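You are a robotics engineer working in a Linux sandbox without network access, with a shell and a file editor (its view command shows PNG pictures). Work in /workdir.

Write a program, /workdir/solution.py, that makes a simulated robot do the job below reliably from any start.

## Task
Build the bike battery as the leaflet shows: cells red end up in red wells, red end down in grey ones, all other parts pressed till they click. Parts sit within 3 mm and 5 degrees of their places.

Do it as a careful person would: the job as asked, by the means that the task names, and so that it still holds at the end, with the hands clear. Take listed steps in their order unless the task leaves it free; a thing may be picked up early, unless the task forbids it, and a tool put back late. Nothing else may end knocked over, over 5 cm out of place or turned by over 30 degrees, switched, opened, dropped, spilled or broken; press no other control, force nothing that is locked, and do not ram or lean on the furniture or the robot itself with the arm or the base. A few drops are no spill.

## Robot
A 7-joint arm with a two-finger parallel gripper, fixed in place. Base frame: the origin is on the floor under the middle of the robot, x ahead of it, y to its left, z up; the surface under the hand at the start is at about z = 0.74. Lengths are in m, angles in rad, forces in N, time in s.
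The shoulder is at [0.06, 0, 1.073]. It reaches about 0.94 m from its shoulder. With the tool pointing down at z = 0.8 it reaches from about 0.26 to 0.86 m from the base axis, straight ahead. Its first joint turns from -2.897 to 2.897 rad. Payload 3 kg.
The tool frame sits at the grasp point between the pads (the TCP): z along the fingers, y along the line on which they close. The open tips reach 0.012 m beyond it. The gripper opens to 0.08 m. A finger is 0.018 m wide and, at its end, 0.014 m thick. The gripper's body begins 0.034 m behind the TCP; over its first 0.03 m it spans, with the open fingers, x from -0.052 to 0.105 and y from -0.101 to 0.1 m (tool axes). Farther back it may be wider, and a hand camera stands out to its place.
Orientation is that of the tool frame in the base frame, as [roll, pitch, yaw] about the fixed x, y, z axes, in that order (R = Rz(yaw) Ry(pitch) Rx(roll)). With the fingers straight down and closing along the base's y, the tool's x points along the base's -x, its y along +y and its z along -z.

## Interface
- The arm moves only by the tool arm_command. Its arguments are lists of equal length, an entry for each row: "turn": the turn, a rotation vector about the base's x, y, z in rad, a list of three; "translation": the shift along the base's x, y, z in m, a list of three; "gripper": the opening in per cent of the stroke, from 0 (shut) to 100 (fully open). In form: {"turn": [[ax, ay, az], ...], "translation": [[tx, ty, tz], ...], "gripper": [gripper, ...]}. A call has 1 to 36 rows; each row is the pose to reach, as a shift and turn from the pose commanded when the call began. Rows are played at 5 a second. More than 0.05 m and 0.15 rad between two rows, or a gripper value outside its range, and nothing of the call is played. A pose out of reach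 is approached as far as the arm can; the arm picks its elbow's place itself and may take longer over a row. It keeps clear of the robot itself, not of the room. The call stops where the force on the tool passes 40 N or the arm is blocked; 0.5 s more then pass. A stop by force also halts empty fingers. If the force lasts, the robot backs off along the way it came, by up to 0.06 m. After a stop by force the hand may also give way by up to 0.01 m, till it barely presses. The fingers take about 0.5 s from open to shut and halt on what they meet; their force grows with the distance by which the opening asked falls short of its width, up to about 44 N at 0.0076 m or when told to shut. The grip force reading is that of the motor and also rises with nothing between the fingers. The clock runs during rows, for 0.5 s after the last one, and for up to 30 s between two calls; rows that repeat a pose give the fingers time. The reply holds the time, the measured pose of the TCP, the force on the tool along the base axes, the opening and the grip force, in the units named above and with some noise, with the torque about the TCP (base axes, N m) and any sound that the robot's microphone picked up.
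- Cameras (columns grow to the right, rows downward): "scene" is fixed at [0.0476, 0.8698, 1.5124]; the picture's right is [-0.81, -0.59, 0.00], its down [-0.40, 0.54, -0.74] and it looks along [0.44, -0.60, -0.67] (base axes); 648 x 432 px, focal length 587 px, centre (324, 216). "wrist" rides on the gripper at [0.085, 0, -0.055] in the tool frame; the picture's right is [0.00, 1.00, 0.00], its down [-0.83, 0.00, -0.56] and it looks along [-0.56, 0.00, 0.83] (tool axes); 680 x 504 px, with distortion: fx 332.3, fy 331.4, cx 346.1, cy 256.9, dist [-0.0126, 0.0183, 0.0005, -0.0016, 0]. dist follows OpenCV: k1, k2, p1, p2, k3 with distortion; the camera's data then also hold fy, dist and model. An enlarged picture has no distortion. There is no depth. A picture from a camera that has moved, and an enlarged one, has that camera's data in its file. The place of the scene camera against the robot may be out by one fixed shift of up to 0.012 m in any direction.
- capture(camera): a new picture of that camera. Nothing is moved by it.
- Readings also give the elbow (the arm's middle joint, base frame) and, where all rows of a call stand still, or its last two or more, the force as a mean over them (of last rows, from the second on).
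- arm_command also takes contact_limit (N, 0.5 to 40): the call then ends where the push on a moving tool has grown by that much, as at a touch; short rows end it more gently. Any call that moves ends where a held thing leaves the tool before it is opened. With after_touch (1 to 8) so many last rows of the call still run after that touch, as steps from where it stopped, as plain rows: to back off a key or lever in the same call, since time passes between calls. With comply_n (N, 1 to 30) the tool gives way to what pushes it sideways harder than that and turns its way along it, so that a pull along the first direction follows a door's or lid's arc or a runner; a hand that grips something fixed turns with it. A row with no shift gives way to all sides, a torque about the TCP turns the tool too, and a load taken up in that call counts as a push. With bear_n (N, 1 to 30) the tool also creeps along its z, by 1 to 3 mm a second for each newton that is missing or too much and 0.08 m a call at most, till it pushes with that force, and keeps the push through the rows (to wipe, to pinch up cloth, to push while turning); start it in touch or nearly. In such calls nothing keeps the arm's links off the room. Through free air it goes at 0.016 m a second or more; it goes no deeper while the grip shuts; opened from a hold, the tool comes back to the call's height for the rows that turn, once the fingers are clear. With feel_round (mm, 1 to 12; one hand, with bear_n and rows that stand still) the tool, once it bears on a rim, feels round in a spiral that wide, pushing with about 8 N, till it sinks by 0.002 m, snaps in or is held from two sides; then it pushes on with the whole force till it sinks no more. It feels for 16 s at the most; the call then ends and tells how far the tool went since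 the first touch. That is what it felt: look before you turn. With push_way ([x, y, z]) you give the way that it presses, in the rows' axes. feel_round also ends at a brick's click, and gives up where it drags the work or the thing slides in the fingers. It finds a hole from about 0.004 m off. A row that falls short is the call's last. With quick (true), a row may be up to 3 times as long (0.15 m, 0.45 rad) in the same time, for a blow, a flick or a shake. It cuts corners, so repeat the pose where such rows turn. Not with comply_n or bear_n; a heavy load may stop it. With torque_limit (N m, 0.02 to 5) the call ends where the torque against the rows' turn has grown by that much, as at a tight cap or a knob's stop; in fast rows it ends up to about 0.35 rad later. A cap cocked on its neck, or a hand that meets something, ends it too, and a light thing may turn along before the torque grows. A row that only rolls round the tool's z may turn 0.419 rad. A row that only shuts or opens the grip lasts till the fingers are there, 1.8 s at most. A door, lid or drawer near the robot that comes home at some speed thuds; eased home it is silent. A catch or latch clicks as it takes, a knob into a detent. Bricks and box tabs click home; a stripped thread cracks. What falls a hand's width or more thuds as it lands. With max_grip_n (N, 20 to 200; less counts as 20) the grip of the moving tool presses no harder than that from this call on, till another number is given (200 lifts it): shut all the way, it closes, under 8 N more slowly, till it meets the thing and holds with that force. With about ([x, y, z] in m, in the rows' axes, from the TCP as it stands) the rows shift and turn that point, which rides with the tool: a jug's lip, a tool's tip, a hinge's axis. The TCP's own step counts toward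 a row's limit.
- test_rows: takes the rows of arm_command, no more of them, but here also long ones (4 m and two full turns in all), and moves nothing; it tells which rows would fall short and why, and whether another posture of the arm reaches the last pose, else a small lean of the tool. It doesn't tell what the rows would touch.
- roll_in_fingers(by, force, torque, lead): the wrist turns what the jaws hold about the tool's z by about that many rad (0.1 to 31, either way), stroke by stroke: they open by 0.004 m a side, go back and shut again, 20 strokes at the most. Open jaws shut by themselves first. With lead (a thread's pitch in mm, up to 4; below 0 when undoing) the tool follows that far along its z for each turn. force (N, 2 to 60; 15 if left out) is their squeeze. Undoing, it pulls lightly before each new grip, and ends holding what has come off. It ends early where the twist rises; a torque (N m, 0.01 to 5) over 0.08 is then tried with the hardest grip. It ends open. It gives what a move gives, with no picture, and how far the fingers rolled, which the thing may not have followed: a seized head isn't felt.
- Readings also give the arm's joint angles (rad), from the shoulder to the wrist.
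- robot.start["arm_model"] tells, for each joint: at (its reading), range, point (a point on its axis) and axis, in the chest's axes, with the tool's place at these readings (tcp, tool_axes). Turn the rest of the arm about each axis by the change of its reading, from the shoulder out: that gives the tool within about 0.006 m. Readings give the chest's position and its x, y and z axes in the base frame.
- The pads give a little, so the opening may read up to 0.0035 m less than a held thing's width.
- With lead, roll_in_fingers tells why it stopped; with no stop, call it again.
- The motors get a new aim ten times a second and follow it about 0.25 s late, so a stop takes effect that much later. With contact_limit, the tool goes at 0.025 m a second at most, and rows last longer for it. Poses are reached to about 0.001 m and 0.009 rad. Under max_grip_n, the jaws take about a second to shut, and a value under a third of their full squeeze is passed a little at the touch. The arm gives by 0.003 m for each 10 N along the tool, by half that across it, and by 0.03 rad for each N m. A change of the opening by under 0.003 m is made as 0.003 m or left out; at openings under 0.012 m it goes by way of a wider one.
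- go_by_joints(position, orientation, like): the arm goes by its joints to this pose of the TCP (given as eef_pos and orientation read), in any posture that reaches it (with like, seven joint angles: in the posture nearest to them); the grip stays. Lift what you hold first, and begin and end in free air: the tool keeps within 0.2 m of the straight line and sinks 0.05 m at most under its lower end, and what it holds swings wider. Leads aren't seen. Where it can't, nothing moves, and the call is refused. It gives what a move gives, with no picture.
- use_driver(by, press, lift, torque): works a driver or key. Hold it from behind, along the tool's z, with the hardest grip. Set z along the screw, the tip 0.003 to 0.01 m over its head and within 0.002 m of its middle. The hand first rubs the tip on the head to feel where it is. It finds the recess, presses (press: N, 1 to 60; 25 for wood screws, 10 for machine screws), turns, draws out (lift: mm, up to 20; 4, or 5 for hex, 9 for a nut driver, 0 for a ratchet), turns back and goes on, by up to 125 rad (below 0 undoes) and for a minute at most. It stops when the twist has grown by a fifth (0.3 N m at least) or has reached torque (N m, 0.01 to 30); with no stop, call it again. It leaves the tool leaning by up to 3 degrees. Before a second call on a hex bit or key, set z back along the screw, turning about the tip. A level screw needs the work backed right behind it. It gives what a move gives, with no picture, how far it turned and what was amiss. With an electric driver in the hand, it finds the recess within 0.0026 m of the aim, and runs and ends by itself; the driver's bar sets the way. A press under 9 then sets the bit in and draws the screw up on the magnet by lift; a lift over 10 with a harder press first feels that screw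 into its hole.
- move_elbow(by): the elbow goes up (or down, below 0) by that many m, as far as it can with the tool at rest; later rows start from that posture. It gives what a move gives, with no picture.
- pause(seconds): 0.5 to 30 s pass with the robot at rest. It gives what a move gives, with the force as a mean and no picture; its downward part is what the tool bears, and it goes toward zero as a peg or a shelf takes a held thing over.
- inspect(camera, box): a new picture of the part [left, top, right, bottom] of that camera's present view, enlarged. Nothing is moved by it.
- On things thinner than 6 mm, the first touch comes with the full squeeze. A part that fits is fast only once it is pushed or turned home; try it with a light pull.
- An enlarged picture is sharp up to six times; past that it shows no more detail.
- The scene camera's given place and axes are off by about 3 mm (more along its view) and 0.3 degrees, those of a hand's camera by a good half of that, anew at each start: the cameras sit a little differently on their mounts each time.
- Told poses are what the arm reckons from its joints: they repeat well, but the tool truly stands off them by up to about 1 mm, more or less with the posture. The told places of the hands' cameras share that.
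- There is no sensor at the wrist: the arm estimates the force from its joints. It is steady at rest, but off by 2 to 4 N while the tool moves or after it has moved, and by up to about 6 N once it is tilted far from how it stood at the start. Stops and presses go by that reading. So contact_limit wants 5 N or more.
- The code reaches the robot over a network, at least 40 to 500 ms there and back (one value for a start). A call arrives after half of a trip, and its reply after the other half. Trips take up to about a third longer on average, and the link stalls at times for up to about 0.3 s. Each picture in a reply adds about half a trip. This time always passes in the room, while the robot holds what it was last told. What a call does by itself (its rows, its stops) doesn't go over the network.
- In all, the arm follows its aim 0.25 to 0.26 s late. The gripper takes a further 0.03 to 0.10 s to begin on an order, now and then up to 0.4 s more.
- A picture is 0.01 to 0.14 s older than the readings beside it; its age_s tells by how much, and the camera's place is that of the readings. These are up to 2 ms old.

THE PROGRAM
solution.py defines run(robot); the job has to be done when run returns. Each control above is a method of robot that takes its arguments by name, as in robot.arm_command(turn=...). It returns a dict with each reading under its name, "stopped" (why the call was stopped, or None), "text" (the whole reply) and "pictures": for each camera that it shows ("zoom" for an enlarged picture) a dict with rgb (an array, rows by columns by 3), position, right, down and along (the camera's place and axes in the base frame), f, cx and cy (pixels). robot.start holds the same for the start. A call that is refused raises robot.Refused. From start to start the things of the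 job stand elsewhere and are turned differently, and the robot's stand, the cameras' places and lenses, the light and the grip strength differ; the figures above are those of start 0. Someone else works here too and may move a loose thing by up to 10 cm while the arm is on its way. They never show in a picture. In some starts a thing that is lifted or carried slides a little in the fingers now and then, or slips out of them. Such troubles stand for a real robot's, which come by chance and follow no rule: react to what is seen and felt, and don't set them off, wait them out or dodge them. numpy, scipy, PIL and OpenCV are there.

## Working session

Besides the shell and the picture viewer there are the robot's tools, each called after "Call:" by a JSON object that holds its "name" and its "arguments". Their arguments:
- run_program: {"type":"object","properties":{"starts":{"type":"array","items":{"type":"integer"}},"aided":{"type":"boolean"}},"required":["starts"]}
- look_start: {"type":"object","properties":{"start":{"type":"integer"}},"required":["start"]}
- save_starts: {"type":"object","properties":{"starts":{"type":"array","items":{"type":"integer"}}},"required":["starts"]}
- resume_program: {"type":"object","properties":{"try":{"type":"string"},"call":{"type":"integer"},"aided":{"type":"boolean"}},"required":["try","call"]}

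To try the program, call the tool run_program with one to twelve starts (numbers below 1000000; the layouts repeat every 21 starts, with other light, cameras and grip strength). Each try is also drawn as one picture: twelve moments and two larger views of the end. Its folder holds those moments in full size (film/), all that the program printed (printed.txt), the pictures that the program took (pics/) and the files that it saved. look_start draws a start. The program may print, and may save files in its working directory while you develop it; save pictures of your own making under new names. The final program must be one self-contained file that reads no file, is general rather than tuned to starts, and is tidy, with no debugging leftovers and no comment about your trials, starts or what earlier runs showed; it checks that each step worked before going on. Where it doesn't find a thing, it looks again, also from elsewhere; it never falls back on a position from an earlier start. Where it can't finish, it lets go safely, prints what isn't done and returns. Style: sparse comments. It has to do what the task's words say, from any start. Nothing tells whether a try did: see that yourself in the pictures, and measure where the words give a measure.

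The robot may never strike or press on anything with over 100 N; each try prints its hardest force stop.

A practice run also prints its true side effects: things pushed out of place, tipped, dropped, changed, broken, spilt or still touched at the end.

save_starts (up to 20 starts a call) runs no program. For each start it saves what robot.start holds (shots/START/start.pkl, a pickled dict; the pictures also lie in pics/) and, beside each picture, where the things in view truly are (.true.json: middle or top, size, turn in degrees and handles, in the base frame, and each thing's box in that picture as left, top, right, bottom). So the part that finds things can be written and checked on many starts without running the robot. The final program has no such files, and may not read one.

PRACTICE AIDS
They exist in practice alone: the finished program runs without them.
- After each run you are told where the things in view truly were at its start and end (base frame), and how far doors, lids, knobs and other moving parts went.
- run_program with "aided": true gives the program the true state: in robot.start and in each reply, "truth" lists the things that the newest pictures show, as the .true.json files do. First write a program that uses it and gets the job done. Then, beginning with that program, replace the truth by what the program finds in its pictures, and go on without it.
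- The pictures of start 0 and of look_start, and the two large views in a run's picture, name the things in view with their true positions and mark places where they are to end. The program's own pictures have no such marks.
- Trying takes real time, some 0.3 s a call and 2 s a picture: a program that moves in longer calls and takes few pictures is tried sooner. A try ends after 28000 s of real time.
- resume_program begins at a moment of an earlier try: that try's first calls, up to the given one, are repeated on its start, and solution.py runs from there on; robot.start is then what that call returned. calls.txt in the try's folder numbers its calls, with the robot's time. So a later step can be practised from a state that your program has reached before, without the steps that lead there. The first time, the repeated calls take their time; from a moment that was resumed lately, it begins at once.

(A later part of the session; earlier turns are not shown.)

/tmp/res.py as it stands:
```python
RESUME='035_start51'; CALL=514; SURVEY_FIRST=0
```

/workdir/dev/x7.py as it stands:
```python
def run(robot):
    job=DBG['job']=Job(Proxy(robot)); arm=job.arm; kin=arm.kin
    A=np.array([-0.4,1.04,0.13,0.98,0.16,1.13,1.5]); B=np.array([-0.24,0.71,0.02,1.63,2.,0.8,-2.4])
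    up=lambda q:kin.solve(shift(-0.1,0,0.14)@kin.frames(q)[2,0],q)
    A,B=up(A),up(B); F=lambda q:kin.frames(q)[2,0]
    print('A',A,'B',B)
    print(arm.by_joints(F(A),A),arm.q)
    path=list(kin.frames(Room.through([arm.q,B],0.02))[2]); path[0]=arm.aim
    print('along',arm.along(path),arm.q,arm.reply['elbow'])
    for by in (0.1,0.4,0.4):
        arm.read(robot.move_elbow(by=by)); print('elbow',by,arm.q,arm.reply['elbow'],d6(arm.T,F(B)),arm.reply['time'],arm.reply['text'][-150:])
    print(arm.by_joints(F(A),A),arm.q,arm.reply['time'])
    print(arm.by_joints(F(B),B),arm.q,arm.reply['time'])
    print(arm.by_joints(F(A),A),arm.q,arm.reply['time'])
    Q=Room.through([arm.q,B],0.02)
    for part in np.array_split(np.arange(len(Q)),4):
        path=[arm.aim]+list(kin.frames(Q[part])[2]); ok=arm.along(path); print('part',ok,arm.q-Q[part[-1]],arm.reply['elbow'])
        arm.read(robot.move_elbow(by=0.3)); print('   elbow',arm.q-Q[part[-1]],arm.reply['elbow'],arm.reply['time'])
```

```bash
cd /workdir && ls && ls dev && cat build.sh dev/x1.py dev/x_dbg.py dev/res.sh && wc -l src/*
```

```text
__pycache__
build.sh
dev
pics
runs
shots
solution.py
src
start0
v
b1.py
b2.py
b3.py
b4.py
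b5.py
b6.py
b7.py
b8.py
c0.py
c1.py
c2.py
cal0.pkl
cal1.pkl
cal10.pkl
cal11.pkl
cal12.pkl
cal13.pkl
cal14.pkl
cal15.pkl
cal16.pkl
cal17.pkl
cal18.pkl
cal19.pkl
cal2.pkl
cal3.pkl
cal4.pkl
cal5.pkl
cal6.pkl
cal7.pkl
cal8.pkl
cal9.pkl
cmp.py
common.py
d1.py
d2.py
d3.py
d4.py
ed.py
end.py
final.py
g1.pkl
g1.py
g2.py
g3.py
g4.py
g5.py
g6.py
g7.py
geo.py
h9.py
hand.py
k0.py
k1.py
lg.sh
lib0.py
m1.py
map.py
off.py
old_find.py
p1.py
p10.py
p11.py
p12.py
p2.py
p3.py
p4.py
p5.py
p6.py
p7.py
p8.py
p9.py
q1.py
q2.py
q3.py
q4.py
q5.py
q6.py
q7.py
q8.py
q9.py
r1.py
r2.py
r3.py
rec.py
res.sh
resurvey.py
rs.py
s1.py
s2.py
s3.py
s4.py
s5.py
show.py
st.py
tile.py
tune.py
unused.py
w1.py
w2.py
world0.pkl
world1.pkl
world10.pkl
world11.pkl
world12.pkl
world13.pkl
world14.pkl
world15.pkl
world16.pkl
world17.pkl
world18.pkl
world19.pkl
world2.pkl
world3.pkl
world4.pkl
world5.pkl
world6.pkl
world7.pkl
world8.pkl
world9.pkl
x1.py
x2.py
x3.py
x4.py
x5.py
x6.py
x7.py
x_cal.py
x_dbg.py
x_survey.py
#!/bin/sh
cd /workdir && cat src/0*.py "$@" > solution.py && python -m py_compile solution.py
def run(robot):
    import io,contextlib,traceback
    log=open('log.txt','w',buffering=1)
    with contextlib.redirect_stdout(log):
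        try:
            job=begin(robot)
            job.build()
            checkpoint(job)
        except Exception:
            traceback.print_exc(file=log)
        DBG['job'].finish()
    L=open('log.txt').read().split('\n')
    print('\n'.join(l[:125] for l in L if re.search('Setback|review|Error|Trouble|stranger|DROP|Not done|is built',l) and 'raise' not in l and '(dropped)' not in l)[-1300:])
begin=fresh
import pickle, time, os, re
np.set_printoptions(precision=2, suppress=True, linewidth=220)
KINDS={k.name:k for k in (CASE,CELL,BRIDGE,BOARD,FUSE,CAP,COVER,TRAY,STAND,LEAFLET)}
DBG={'job':None,'calls':0,'verbose':True}
def d6(A,B):
    return np.r_[(A[:3,3]-B[:3,3])/MM, turn_of(A@inv(B))/DEG]
def record(tag,thing,view):
    job=DBG['job']; r=job.room
    v={k:x for k,x in vars(view).items() if k not in('rgb','scores','hidden')}
    v['png']=cv2.imencode('.png',(view.rgb*255).round().astype(np.uint8))[1]
    with open('fits.pkl','ab') as f:
        pickle.dump(dict(tag=tag,n=DBG['calls'],view=v,index=r.things.index(thing),things=[(t.kind.name,{k:x for k,x in vars(t).items() if k!='kind'}) for t in r.things],
            in_hand=r.in_hand,gripped=job.eyes.gripped,case=job.eyes.case,table=r.table,edges=r.edges),f)
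def note(tag,*a):
    job=DBG['job']; n=DBG['calls']
    if tag in('wide','close','hand','case','audit'): record(tag,a[0],a[4])
    if tag in('wide','close'): print(f'  [{n}] {tag} {a[0].kind.name} moved {d6(a[1],a[0].T)} share {a[2]:.2f} like {a[3]:.2f}')
    elif tag=='audit': print(f'  [{n}] audit {d6(a[1],a[0].T)} share {a[2]:.2f} right {a[3]:.2f} wrong {a[5]:.2f}')
    elif tag=='hand':
        print(f'  [{n}] hand moved {d6(a[1],job.eyes.gripped)} share {a[2]:.2f} like {a[3]:.2f}')
    elif tag=='way':
        with open('ways.pkl','ab') as f: pickle.dump((n,job.room.held is not None,job.arm.reply['time'])+a,f)
        if not a[2] or a[0]>1: print(f'  [{n}] way',a[:3])
    elif tag=='case': print(f'  [{n}] case {d6(a[1],job.eyes.case)} share {a[2]:.2f}')
    elif tag=='plan':
        f=lambda h:f't{np.degrees(np.arccos(-h.tool[2,2].clip(-1,1))):.0f}o{(h.opening-h.grip.width)/2/MM:.0f}'
        print(f'[{n}] t={job.arm.reply["time"]:.0f} PLAN {a[0]} {a[1]:.1f} w{a[2].grip.width/MM:.0f} {f(a[2])}>{f(a[3])} home={a[3].home} from {apply(inv(job.eyes.case),a[2].T[:3,3])/MM}')
    else: print(f'  [{n}]',tag,*a)
class Proxy:
    def __init__(s,r): s.r=r; s.start=r.start; s.Refused=r.Refused; s.last=None
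    def __getattr__(s,name):
        f=getattr(s.r,name)
        def g(**k):
            DBG['calls']+=1
            r=f(**k)
            if 'eef_pos' in r:
                extra=[l for l in r['text'].split('\n') if not re.match(r'(time|eef_pos|orientation|wrist_force|torque|gripper_width|gripper_force|joint angles|elbow|chest|mean force|mean torque|joints allow)',l) and l.strip()]
                opts={a:b for a,b in k.items() if a not in('turn','translation','gripper','position','orientation','like')}
                if extra or r['stopped'] or (opts and 'contact_limit' not in opts) or name!='arm_command':
                    job=DBG['job']; p=np.array(r['eef_pos'])
                    if job.eyes.case is not None: p=apply(inv(job.eyes.case),p)
                    print(f'    [{DBG["calls"]}] {name} {opts} at {p/MM} F {np.array(r["wrist_force"])} w {r["gripper_width"]/MM:.1f} | {" ".join(extra).replace("the force on the tool changed by as much as was asked; the commanded pose now lies on the","touch")[:260]}')
            return r
        return g
def checkpoint(job):
    a,r=job.arm,job.room
    st=dict(kin=vars(a.kin),arm={k:v for k,v in vars(a).items() if k not in('robot','kin','reply','lens')},lens={k:v for k,v in vars(a.lens).items() if k!='rgb'},
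        room={k:v for k,v in vars(r).items() if k in('table','edges','surface','in_hand')},walls=[vars(w) for w in r.walls],
        things=[(t.kind.name,{k:v for k,v in vars(t).items() if k!='kind'}) for t in r.things],held=r.things.index(r.held) if r.held else None,
        eyes={k:v for k,v in vars(job.eyes).items() if k not in('room','arm')},hands={k:v for k,v in vars(job.hands).items() if isinstance(v,(int,float,np.ndarray))},
        filled=[r.things.index(p.thing) if p.thing else None for p in job.places],failed=job.planner.failed,calls=DBG['calls'])
    pickle.dump(st,open(f'ck{DBG["calls"]}.pkl','wb'))
def restore(robot,path):
    st=pickle.load(open(path,'rb')); job=Job.__new__(Job); a=Arm.__new__(Arm); a.kin=Kinematics.__new__(Kinematics); vars(a.kin).update(st['kin']); vars(a).update(st['arm'])
    a.lens=View.__new__(View); vars(a.lens).update(st['lens']); a.robot=Proxy(robot); a.reply={'time':0}
    job.arm=a; r=job.room=Room(a); vars(r).update(st['room']); r.walls=[Boxes(**w) for w in st['walls']]
    for n,v in st['things']:
        t=Thing(KINDS[n],None); vars(t).update(v); r.things.append(t)
    r.held=None if st['held'] is None else r.things[st['held']]
    job.planner=Planner(r); job.eyes=Eyes(r); vars(job.eyes).update(st['eyes']); job.hands=Hands(r,job.eyes,job.planner); vars(job.hands).update(st['hands'])
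    job.places=places(job.eyes.case); job.setbacks=(Trouble,robot.Refused); job.planner.failed=st.get('failed',[])
    for p,k in zip(job.places,st['filled']): p.thing=None if k is None else r.things[k]
    DBG['job']=job; DBG['calls']=st['calls']
    return job
def fresh(robot):
    job=DBG['job']=Job(Proxy(robot))
    job.retry(job.eyes.begin); job.places=places(job.eyes.case)
    print('case',job.eyes.case[:3,3]/MM,d6(job.arm.correction,np.eye(4)),len(job.room.things))
    return job
#!/bin/sh
# res.sh RUN CALL SURVEY_FIRST [extra files]
cd /workdir; printf "RESUME='$1'; CALL=$2; SURVEY_FIRST=$3\n" > /tmp/res.py; shift 3; ./build.sh dev/x_dbg.py dev/x1.py dev/x7.py /tmp/res.py "$@"
    82 src/01_base.py
   318 src/02_vision.py
   188 src/03_body.py
   142 src/04_things.py
   130 src/05_arm.py
   144 src/06_world.py
   310 src/07_find.py
   349 src/08_plan.py
   584 src/09_job.py
  2247 total
```

```bash
cd /workdir && cat src/09_job.py
```

```text
# ---------------------------------------------------------------- the job

SURVEY = [(-200, 400, 50, 400), (-200, 140, 50, 140), (-200, -140, 50, -140), (-200, -400, 50, -400),
          (140, -330, 20, -400), (100, -80, 0, -150), (100, 80, 0, 150), (140, 330, 20, 400)]
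BOTH_SIDES = [(-180, -12, 10, -12), (140, -12, -10, -12)]
DETOURS = [(70, 0, -90), (-60, 70, -40), (30, -90, -70), (-20, 140, -90)]
CLOSE_UPS = [(-60, 0, (0, 80, -140)), (0, -30, (0, 0, -160)), (0, 0, (0, -100, -140)), (0, 0, (80, 100, -130)),
             (90, 0, (80, 0, -130)), (90, 25, (0, 0, -160)), (170, 0, (0, 100, -140)), (170, -30, (0, -50, -160))]
PARTS = ((CELL, 10), (BRIDGE, 5), (FUSE, 1), (CAP, 1), (BOARD, 1))


class Eyes:
    """Finds things and keeps the room's record of them true."""

    def __init__(self, room):
        self.room, self.arm = room, room.arm
        self.case = None
        self.gripped = np.eye(4)
        self.fresh = False
        self.detours = 0

    def first_look(self):
        room, arm = self.room, self.arm
        scene = View(arm.robot.start["pictures"]["scene"])
        way = scene.on_level([scene.c], room.table)[0] - room.kin.shoulder
        foot = room.kin.shoulder * (1, 1, 0) + Z * room.table
        for aside, height in ((0, 0.42), (0.35, 0.42), (-0.35, 0.42), (0, 0.5), (0.7, 0.45), (-0.7, 0.45)):
            out = heading(np.arctan2(way[1], way[0]) + aside)
            room.travel(*room.viewpoint(foot + 0.33 * out + Z * height, foot + 0.6 * out, out))
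            view = arm.capture()
            self.case = find_case(view, room.table)
            if self.case is not None:
                return view
        raise Trouble("the battery case was not found")

    def close_ups(self):
        room, views = self.room, []
        for yaw, tilt, offset in CLOSE_UPS:
            T = self.case @ shift(0, 0, 0.035) @ turn(Z * yaw * DEG) @ frame(Y, -Z) @ turn(Y * tilt * DEG) @ shift(np.array(offset) * MM)
            q = room.kin.solve(T)
            if q is not None and room.kin.strain(q) < 2 and room.arm_gaps(q, room.obstacles(), room.load())[0] > 0.01:
                room.travel(T, q)
                views.append(self.arm.zoom(apply(self.case, CASE.points), 0.01))
        return views

    def tour(self, offset=(0, 0, 0), stations=SURVEY):
        views = []
        self.arm.opening = STROKE
        for x, y, to_x, to_y in stations:
            eye, target = apply(self.case, np.array([np.add((x, y, 420), offset), (to_x, to_y, 0)]) * MM)
            self.room.travel(*self.room.viewpoint(eye, target, np.sign(to_x - x) * self.case[:3, 0]))
            views.append(self.arm.capture())
        return views

    def begin(self):
        room, arm = self.room, self.arm
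        views = [self.first_look()]
        room.walls = [Boxes.spanning((230, 600, -330, 330, 0, 150), (300, 600, -330, 330, 0, 330),
                                     (-400, 300, -600, 600, 0, 100)).at(self.case)]
        close = self.close_ups()
        views += self.tour()
        arm.learning = False
        case, correction, share = calibrate([arm.corrected(v) for v in close + views], self.case)
        if share < 0.4:
            raise Trouble("the case could not be measured")
        self.case, arm.correction, room.table = case, correction, case[2, 3]
        room.things = [Thing(CASE, self.case)]
        self.survey(views)

    def survey(self, views=()):
        """Finds all loose things anew; looks again from elsewhere while some are missing."""
        room, views = self.room, list(views) or self.tour()
        for last in (False, True):
            hull = Hull(views, self.case, *BENCH)
            known = [t for t in room.things if t.placed or t.kind is CASE]
            whole = True
            for kind, count in ((LEAFLET, 1), (COVER, 1), (TRAY, 1), (STAND, 1)) + PARTS:
                count -= sum(t.kind is kind for t in known)
                found = locate(hull, kind, count, known) if count else []
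                if kind in FURNITURE:
                    found = found or [t for t in room.things if t.kind is kind]
                known += found
                whole &= len(found) == count
                if kind is COVER:
                    hull.look_past([(t.kind.solids, t.T) for t in known if t.kind in (LEAFLET, COVER) or t.placed])
            if whole or last:
                break
            self.detours += 1
            views += self.tour(DETOURS[self.detours % len(DETOURS)])
        room.things, self.fresh = known, True
        corners = cv2.convexHull(np.argwhere(hull.top)[:, ::-1].astype(np.int32))[:, 0]
        room.set_top(apply(hull.origin, np.c_[corners * hull.STEP, np.zeros(len(corners))]))
        room.walls = [Boxes.spanning((530, 700, -900, 900, -100, 1200), margin=10).at(self.case)]

    def others(self, thing):
        return shapes([t for t in self.room.things if t is not self.room.held], thing.middle(), thing)

    def confirm(self, view, thing, reaches):
        """Fits a resting thing to one view."""
        kind, others = thing.kind, self.others(thing)
        yaw = 0 if kind.round and abs(thing.T[2, 2]) > 0.99 else 0.1
        slack = (0.005, 0.005, 0.0003, 0, 0, yaw) if thing.level else (0.003, 0.003, 0.002, 0.04, 0.04, 0.05)

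        def tried(offset):
            return fit([view], kind.solids, shift(offset) @ thing.T, slack, np.array(reaches) * MM, others)

        T, share = tried(0 * X)
        if kind is COVER and share < 0.6 and reaches[0] > 3:
            T, share = max([(T, share), *map(tried, 0.01 * CIRCLE[::4])], key=lambda f: f[1] - 15 * apart(f[0], thing.T)[0])
        like = likeness([view], kind, T, others)
        note('wide' if reaches[0] > 3 else 'close', thing, T, share, like, view)
        if not share + min(np.nan_to_num(like), 0.4 if self.fresh else 0.6) > (0.5 if self.fresh else 0.9):
            raise Trouble(f"the {kind.name} is not where it was")
        thing.T = T

    def audit(self, view, cell):
        """Makes sure that a cell stands in its well, and the right way up."""
        others = self.others(cell)
        T, share = fit([view], CELL.solids, cell.T, (0.001, 0.001, 0.0005, 0.02, 0.02, 0), np.array([3, 2, 1.2]) * MM, others)
        right, wrong = (np.nan_to_num(likeness([view], CELL, T @ turn(X * a), others)) for a in (0, np.pi))
        note('audit', cell, T, share, right, view, wrong)
        if share < 0.3 or right <= wrong:
            raise Trouble("a cell does not stand in its well as it should")

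    def gone(self):
        """The placed things that a look at the pack from both sides shows not to be there."""
        views = self.tour((0, 0, -130), BOTH_SIDES)
        note('review', np.array([likeness(views, t.kind, t.T, self.others(t)) for t in sorted(self.room.things, key=lambda t: t.kind.name) if t.placed]))
        return [t for t in self.room.things if t.placed and likeness(views, t.kind, t.T, self.others(t)) < 0.12]

    def turned_over(self, view, cap):
        """Tells the cap's open end by its dark hole, and corrects the record if it has the ends mixed up."""
        eye = unit(apply(inv(cap.T), view.T[:3, 3]) - CAP.middle)
        end = CAP.middle * (1 + np.sign(eye[2]))
        inner, ring = (np.median(view.at(view.project(apply(cap.T, end + r * MM * CIRCLE)))[:, 2]) for r in (3.5, 8.3))
        wrong = abs(eye[2]) > 0.25 and (inner < 0.8 * ring) == (eye[2] > 0)
        note('hole', round(eye[2], 2), round(inner / ring, 2), wrong)
        if wrong:
            cap.T = cap.T @ shift(2 * CAP.middle) @ turn(X * np.pi)
        return wrong

    def watch(self, view, near):
        """Makes sure that nothing has been put down round a place since the survey."""
        room = self.room
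        ring = near * (1, 1, 0) + Z * room.table + np.vstack([r * CIRCLE for r in np.arange(0, 0.17, 0.02)])
        known = room.obstacles()
        if room.held:
            known = Boxes.join([known, room.held.kind.boxes.at(view.hand @ room.in_hand)])
        known.half = known.half + 5 * MM
        bare = view.free() * view.mask([ring[room.inland(ring) > 0.025]]) * (1 - view.mask(known.corners()))
        found = False
        for colour in ("red", "teal", "orange", "yellow", "blue", "green", "cover"):
            size = int((14 if colour == "cover" else 6) * MM * view.f[0] / max(view.depth(near), 0.1))
            found |= cv2.erode(bare * (view.score(colour) > 170), np.ones((size, size), np.uint8), borderValue=0).any()
        if found:
            note('stranger', self.fresh)
        if found and not self.fresh:
            raise Trouble("something has been moved")

    def in_hand(self, view):
        """Fits the held thing, which can slide and pivot between the pads."""
        room = self.room
        kind = room.held.kind
        others = shapes(room.things, view.hand[:3, 3], room.held)

        def tried(start, slack, reaches):
            T, share = fit([view], kind.solids, view.hand @ start, slack, np.array(reaches) * MM, others, view.hand)
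            return share, inv(view.hand) @ T

        share, T = tried(self.gripped, (0.0004, 0.0003, 0.0004, 0.004, 0.006, 0.004), (2, 1.2, 0.8))
        down = view.hand[2, :3] * (-1, 0, -1)
        for enough, slides, angles in ((0.8, (0, 4, 9), (0, -12, 12)), (0.45, (0, 7, 14, 20, 26, 33), (0, -15, 15, -32, 32))):
            if share >= enough:
                break
            starts = [shift(far * MM * down) @ turn(Y * angle * DEG) @ self.gripped for far in slides for angle in angles]
            starts += [shift(far * MM * np.cross(down, Y)) @ self.gripped for far in (-12, -6, 6, 12) if share < 0.45]
            found = [tried(start, (0.002, 0.0003, 0.002, 0.004, 0.06, 0.004), (5, 3, 2, 1.2, 0.8)) for start in starts]
            better, slid = max(((s - 8 * apart(F, T)[0] - 0.3 * apart(F, T)[1], F) for s, F in found), key=lambda f: f[0])
            note('search', round(share, 2), round(better, 2), d6(slid, self.gripped))
            if better > max(share + 0.25, 0.55):
                share, T, self.gripped = better, slid, slid
        note('hand', room.held, T, share, likeness([view], kind, view.hand @ T, others), view)
        room.in_hand = T

    def case_in(self, view):
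        """The case as it shows in one near view, which takes out the arm's error at this posture."""
        room, back = self.room, inv(self.case)
        fixed = [t for t in room.things if t.placed and t.kind in (BRIDGE, FUSE)]
        solids = LANDMARKS + [Solid(apply(back @ t.T, s.points), s.colour) for t in fixed for s in t.kind.solids if s.colour != "metal"]
        others = shapes([t for t in room.things if t not in fixed and t.kind is not CASE], self.case[:3, 3], room.held)
        others.append((room.held.kind.solids, view.hand @ room.in_hand))
        T, share = fit([view], solids, self.case, (0.0005, 0.0005, 0.0004, 0, 0, 0.002), np.array([2.5, 1.5, 1, 0.8]) * MM, others)
        note('case', room.held, T, share, 0, view)
        return T if share > 0.3 else self.case


class Hands:
    """Takes things and puts them down."""

    def __init__(self, room, eyes, planner):
        self.room, self.arm, self.eyes, self.planner = room, room.arm, eyes, planner
        self.empty = 0.0
        self.target = np.eye(4)

    def reach(self, thing, hold):
        """Brings the open hand before a thing and looks at it closely."""
        room, arm = self.room, self.arm
        arm.opening, self.target = hold.opening, hold.tool
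        before = hold.tool @ shift(0, 0, -BACK)
        above = shift(0, 0, max(0, -room.headroom(before))) @ before
        room.travel(above, room.kin.solve(above, hold.q))
        was, view = thing.T, arm.capture()
        self.eyes.confirm(view, thing, (6, 4, 3, 2))
        self.eyes.watch(view, thing.middle())
        hold.T, was = thing.T @ inv(was) @ hold.T, thing.T
        self.move(hold.tool @ shift(0, 0, -BACK))
        view = arm.zoom(apply(thing.T, thing.kind.points), 0.01)
        self.eyes.confirm(view, thing, (3, 2, 1.2, 0.8))
        hold.T = thing.T @ inv(was) @ hold.T
        return view

    def move(self, T, step=0.03):
        self.arm.straight(T, step)
        self.feel()
        if self.arm.stopped:
            raise Trouble(f"the arm was stopped ({self.arm.stopped})")

    def lost(self):
        return self.room.held is not None and self.arm.width < self.empty

    def feel(self):
        if self.lost():
            raise Trouble(f"the {self.room.held.kind.name} slipped out of the fingers")

    def take(self, thing, hold):
        room, arm, tool = self.room, self.arm, hold.tool
        self.move(tool @ shift(0, 0, -0.028))
        arm.straight(tool, step=0.005, contact_limit=9)
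        note('down', d6(arm.T, tool))
        if apart(arm.T, tool)[0] > (2.5 if arm.stopped else 6) * MM:
            arm.straight(tool @ shift(0, 0, -BACK))
            raise Trouble(f"the fingers did not get to the {thing.kind.name}")
        arm.settle(tool)
        soft = thing.kind is CAP
        arm.set_opening(hold.grip.least - 3.8 * MM if soft else 0, 3)
        note('grip', arm.width / MM, arm.reply["gripper_force"])
        if not max(arm.opening + MM, 0 if soft else hold.grip.least) < arm.width < hold.grip.width + 2 * MM:
            arm.set_opening(hold.opening)
            arm.straight(tool @ shift(0, 0, -BACK))
            raise Trouble(f"the {thing.kind.name} was not gripped")
        room.held, room.in_hand = thing, inv(arm.T) @ hold.T
        room.in_hand[1, 3] = inv(hold.grip.T)[1, 3]
        self.empty = max(arm.opening + 0.9 * MM, 0 if soft else arm.width - 2.5 * MM)
        self.eyes.gripped, self.eyes.fresh = room.in_hand, False
        self.move(shift(room.way_out()) @ arm.aim, 0.012)
        self.check()

    def check(self):
        """Looks at the held thing."""
        room, arm = self.room, self.arm
        self.feel()
        self.eyes.in_hand(arm.zoom(apply(arm.T @ room.in_hand, room.held.kind.points), 0.012))

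    def slid(self, hold):
        far, turned = apart(inv(self.room.in_hand), hold.grip.T)
        return far > 2.5 * MM or turned > 4 * DEG

    def release(self, opening):
        room, arm = self.room, self.arm
        room.held.T = arm.T @ room.in_hand
        room.held = None
        arm.set_opening(opening, 3)
        arm.straight(arm.aim @ shift(0, 0, -BACK), step=0.015)

    def hover(self, hold, height):
        room, self.target = self.room, hold.tool
        above = shift(0, 0, height) @ hold.T @ inv(room.in_hand)
        room.travel(above, room.kin.solve(above, hold.q))

    def set_down(self, hold):
        room, arm, thing = self.room, self.arm, self.room.held
        tool = hold.T @ inv(room.in_hand)
        arm.straight(shift(0, 0, 0.007) @ tool, step=0.005, contact_limit=9)
        self.feel()
        arm.straight(shift(0, 0, -0.005) @ tool, step=0.0015, contact_limit=5)
        self.release(hold.opening)
        thing.T = hold.fall @ shift(0, 0, hold.T[2, 3] - thing.T[2, 3]) @ thing.T
        thing.level = True

    def fit_in(self, hold, place, attempt):
        """Puts the held thing in its place. False if it is still in the hand; later attempts aim a little nearer or farther."""
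        room, arm, eyes, thing = self.room, self.arm, self.eyes, self.room.held
        tool = eyes.case_in(arm.capture()) @ inv(eyes.case) @ hold.T @ inv(room.in_hand)
        tool = shift((0, 2, -2)[attempt % 3] * MM * unit(np.cross(tool[:3, 1], Z) + 1e-9 * X)) @ tool
        start = shift(0, 0, place.entry + 0.005) @ tool
        self.move(start, 0.015)
        arm.settle(start)
        clicks = arm.clicks
        if not self.lower(tool, place):
            self.feel()
            self.move(shift(0, 0, place.lift) @ tool, 0.01)
            return False
        if thing.kind is not CELL:
            self.snap(clicks, tool)
            note('seated', d6(arm.T, tool), arm.force)
        self.release(hold.opening)
        thing.T = place.T
        if thing.kind is CELL:
            eyes.audit(arm.zoom(apply(thing.T, CELL.points), 0.005), thing)
        elif arm.clicks == clicks:
            self.press_on(thing)
        place.fill(thing)
        return True

    def lower(self, tool, place):
        """Goes down till the thing rests on something, and tells whether it is inside its seat."""
        arm = self.arm
        inside = tool[2, 3] + place.play
        arm.straight(shift(0, 0, -0.003) @ tool, step=0.003, contact_limit=7)
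        note('touch', d6(arm.T, tool), arm.force)
        self.feel()
        if inside < arm.T[2, 3] < tool[2, 3] + place.entry + 0.003:
            arm.play([arm.aim] * 3, bear_n=10, feel_round=4, push_way=[0, 0, -1])
            arm.aim = arm.T
            arm.straight(shift(0, 0, tool[2, 3] - 0.003 - arm.T[2, 3]) @ arm.T, step=0.003, contact_limit=7)
            note('felt', d6(arm.T, tool), arm.force)
        return arm.T[2, 3] < inside

    def press(self, clicks, floor):
        """Pushes straight down, harder and harder, till a click is heard. True if the part sank without one."""
        arm = self.arm
        touch, idle, sunk = arm.T, arm.force, 0
        for _ in range(18):
            height = arm.T[2, 3]
            if arm.clicks > clicks or height < floor or sunk > 1:
                break
            aside = touch[:2, 3] - arm.T[:2, 3] + (arm.force - idle)[:2] * 0.08 * MM
            if not arm.play([shift(*aside, -0.0022 if arm.force[2] < 33 else -0.006) @ arm.aim] * 3, loaded=True):
                break
            gave = height - arm.T[2, 3] >= 0.6 * MM
            sunk = sunk + 1 if sunk and not gave else int(gave and arm.T[2, 3] < floor + 6.5 * MM)
            note('press', (arm.T[:3, 3] - touch[:3, 3]) / MM, arm.force, arm.clicks - clicks)
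        arm.play([arm.T], loaded=True)
        arm.aim = arm.T
        return arm.clicks == clicks and arm.T[2, 3] >= floor and touch[2, 3] - arm.T[2, 3] > 0.8 * MM

    def snap(self, clicks, tool):
        """Presses a part home. A catch takes only a well centred part, so it is eased and shifted till it does."""
        arm = self.arm
        first = arm.T
        way = np.arctan2(*(tool - first)[1::-1, 3])
        for angle in (0, 60, -60, 120, -120, 180):
            if not self.press(clicks, tool[2, 3] - 0.003):
                return
            aside = shift(0.9 * MM * heading(way + angle * DEG) + 0.5 * MM * Z) @ first
            arm.play([aside] * 2, loaded=True)
            arm.play([shift(aside[:3, 3] - arm.T[:3, 3] - MM * Z) @ aside] * 2, loaded=True)
            note('shifted', d6(arm.T, tool))
        self.press(clicks, tool[2, 3] - 0.003)

    def press_on(self, thing):
        """Presses a part home with the shut fingers."""
        room, arm = self.room, self.arm
        holds = self.planner.holds(twins(thing.kind, thing.T), PRESSES[thing.kind], [thing], sides=((0, 0),))
        hold = min(holds, key=lambda h: h.cost + (h.grip.cost if h.grip else 0))
        if hold.grip is None:
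            raise Trouble(f"the {thing.kind.name} cannot be pressed")
        arm.opening = 0
        above = shift(0, 0, 0.025) @ hold.tool
        room.travel(above, room.kin.solve(above, hold.q))
        arm.settle(above)
        clicks = arm.clicks
        arm.straight(shift(0, 0, -0.003) @ hold.tool, step=0.003, contact_limit=7)
        self.snap(clicks, hold.tool)
        arm.straight(above)
        if arm.clicks == clicks:
            raise Trouble(f"the {thing.kind.name} did not click")

    def slide(self, thing, here, there):
        """Draws a lying thing over the table with the fingertips."""
        arm = self.arm
        way = there.T @ inv(here.T)
        self.reach(thing, here)
        self.move(shift(0, 0, 0.012) @ here.tool)
        arm.straight(shift(0, 0, -0.006) @ here.tool, step=0.002, contact_limit=5)
        start = arm.T
        arm.straight(way @ start, step=0.005, bear_n=5, push_way=[0, 0, -1])
        thing.T = arm.T @ inv(start) @ thing.T
        arm.aim = arm.T
        self.move(shift(0, 0, 0.04) @ arm.T)
        self.eyes.confirm(arm.capture(), thing, (14, 10, 6, 4, 3, 2))

    def let_go(self):
        """Lifts the hand out from between the things, and sets down what it holds on a free spot."""
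        room, arm = self.room, self.arm
        if self.lost():
            room.held = None
        arm.aim = arm.T
        if room.held is None and arm.opening < arm.width - MM:
            arm.set_opening(arm.width + 0.008)
        arm.straight(shift(0, 0, np.clip(0.03 - room.headroom(arm.T), 0.01, 0.12)) @ arm.T, step=0.015)
        if room.held:
            self.check()
            hold = self.planner.aside(room.held, Grip(inv(room.in_hand), arm.width))
            if hold is None:
                raise Trouble(f"there is no room to put down the {room.held.kind.name}")
            self.hover(hold, 0.03)
            self.set_down(hold)

    def withdraw(self):
        """Raises the empty hand. What it still holds is first lowered till it rests on something."""
        room, arm = self.room, self.arm
        if room.held:
            arm.straight(shift(0, 0, room.table - arm.T[2, 3]) @ arm.T, step=0.005, contact_limit=7)
            self.release(min(arm.width + 0.012, STROKE))
        arm.straight(shift(0, 0, 0.08) @ arm.aim, step=0.02)


class Job:
    def __init__(self, robot):
        self.arm = Arm(robot)
        self.room = Room(self.arm)
        self.planner = Planner(self.room)
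        self.eyes = Eyes(self.room)
        self.hands = Hands(self.room, self.eyes, self.planner)
        self.setbacks = (Trouble, robot.Refused)
        self.places = []

    def candidates(self, place):
        """The parts that could fill a place, the handiest first. Cells are turned over only if there are no others."""
        loose = [t for t in self.room.things if t.kind is place.kind and not t.placed]
        right = [t for t in loose if place.kind is not CELL or facing(t, place) >= 0]
        return sorted(right or loose, key=lambda t: (-facing(t, place), np.linalg.norm(t.middle() - place.T[:3, 3])))

    def park(self, thing):
        """Takes a thing out of the way, ready for its own place."""
        empty = [p for p in self.places if p.kind is thing.kind and p.thing is None]
        return self.shift_thing(thing, max(empty, key=lambda p: facing(thing, p)), park=True)

    def dislodge(self, thing):
        """Gets a thing out of a spot where none of its usual grips has room."""
        if thing.kind is COVER:
            here, there = self.planner.drag(thing)
            if here:
                note('plan', 'drag', 0, here, there)
                self.hands.slide(thing, here, there)
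        else:
            here = self.planner.snatch(thing)
            if here:
                note('plan', 'snatch', here.cost, here, here)
                self.hands.reach(thing, here)
                self.hands.take(thing, here)
                self.recover()
        return here is not None

    def make_way(self, thing):
        return self.park(thing) or self.dislodge(thing)

    def advance(self, place):
        """One move that brings a place nearer to being filled: of its part, or of a thing in the way."""
        things, self.planner.reserved = self.candidates(place), []
        if not things:
            for cover in [t for t in self.room.things if t.kind is COVER and self.eyes.fresh]:
                self.planner.reserved = [cover.boxes()]
                self.make_way(cover)
            raise Trouble(f"{place.name} was not found")
        strays = self.planner.lying_in(place)
        if len(strays) > 1 or strays and strays[0] not in things:
            if any(self.park(stray) for stray in strays):
                return
        elif any(self.shift_thing(thing, place) for thing in strays or things):
            return
        for thing in strays or things:
            if any(self.make_way(other) for other in self.planner.blockers(thing, place)):
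                return
        if not any(self.dislodge(thing) for thing in strays or things):
            raise Trouble(f"no way was found to put {place.name} in its place")

    def shift_thing(self, thing, place, park=False):
        """Takes a thing to its place or to where it can be gripped better. False if there is no way to."""
        hands = self.hands
        cost, here, there = self.planner.move(thing, place, park=park)
        if not np.isfinite(cost):
            return False
        note('plan', place.name, cost, here, there)
        view = hands.reach(thing, here)
        if thing.kind is CAP and self.eyes.turned_over(view, thing):
            return True
        hands.take(thing, here)
        misses = 0
        for _ in range(8):
            if hands.slid(there) or there.home and misses == 4:
                grip = Grip(inv(self.room.in_hand), there.grip.width, 0, there.grip.fits)
                cost, _, there = self.planner.move(thing, place, grip, park or misses == 4)
                if not np.isfinite(cost):
                    break
                note('plan', 'again', cost, there, there)
            hands.hover(there, place.lift if there.home else 0.03)
            hands.check()
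            if hands.slid(there):
                continue
            if not there.home:
                hands.set_down(there)
                return True
            if hands.fit_in(there, place, misses):
                return True
            misses += 1
        raise Trouble(f"the {thing.kind.name} could not be put down")

    def retry(self, action):
        for attempt in range(3):
            try:
                return action()
            except self.setbacks as trouble:
                print(f"Setback: {trouble}.")
                if attempt == 2:
                    raise

    def recover(self):
        """Frees the hand and looks at everything again. A cell that stands rightly in a well may stay there."""
        self.hands.let_go()
        self.eyes.survey()
        for place in (p for p in self.places if p.kind is CELL and p.thing is None):
            for cell in self.candidates(place):
                if facing(cell, place) > 0 and np.linalg.norm(cell.middle() - place.T[:3, 3]) < 5 * MM:
                    place.fill(cell)

    def fill(self, place):
        setbacks = 0
        for _ in range(20):
            if place.thing:
                break
            checkpoint(self)
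            try:
                self.advance(place)
            except self.setbacks as trouble:
                print(f"Setback: {trouble}.")
                setbacks += 1
                if setbacks > 6:
                    break
                self.planner.failed.append(self.hands.target)
                self.retry(self.recover)
        if place.thing is None:
            raise Trouble(f"{place.name} could not be put in its place")

    def review(self):
        """Strikes off the parts that are no longer in their places. A survey first rules out that they are only hidden."""
        if self.eyes.gone():
            self.recover()
            gone = self.eyes.gone()
            self.room.things = [t for t in self.room.things if t not in gone]
            for place in (p for p in self.places if p.thing in gone):
                place.thing = None

    def build(self):
        for place in self.places[:-1]:
            self.fill(place)
        with contextlib.suppress(*self.setbacks):
            self.retry(self.review)
        for place in self.places:
            self.fill(place)

    def work(self):
        self.retry(self.eyes.begin)
        self.places = places(self.eyes.case)
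        self.build()

    def finish(self):
        try:
            self.retry(self.hands.let_go)
        except Exception as error:
            print(f"The hand could not be freed in the usual way: {error}.")
        self.hands.withdraw()
        left = [p.name for p in self.places if p.thing is None] if self.places else ["everything"]
        print("Not done: " + "; ".join(left) + "." if left else "The battery is built.")


def run(robot):
    job = Job(robot)
    try:
        job.work()
    except Exception as error:
        print(f"Stopped: {error}.")
    job.finish()
```

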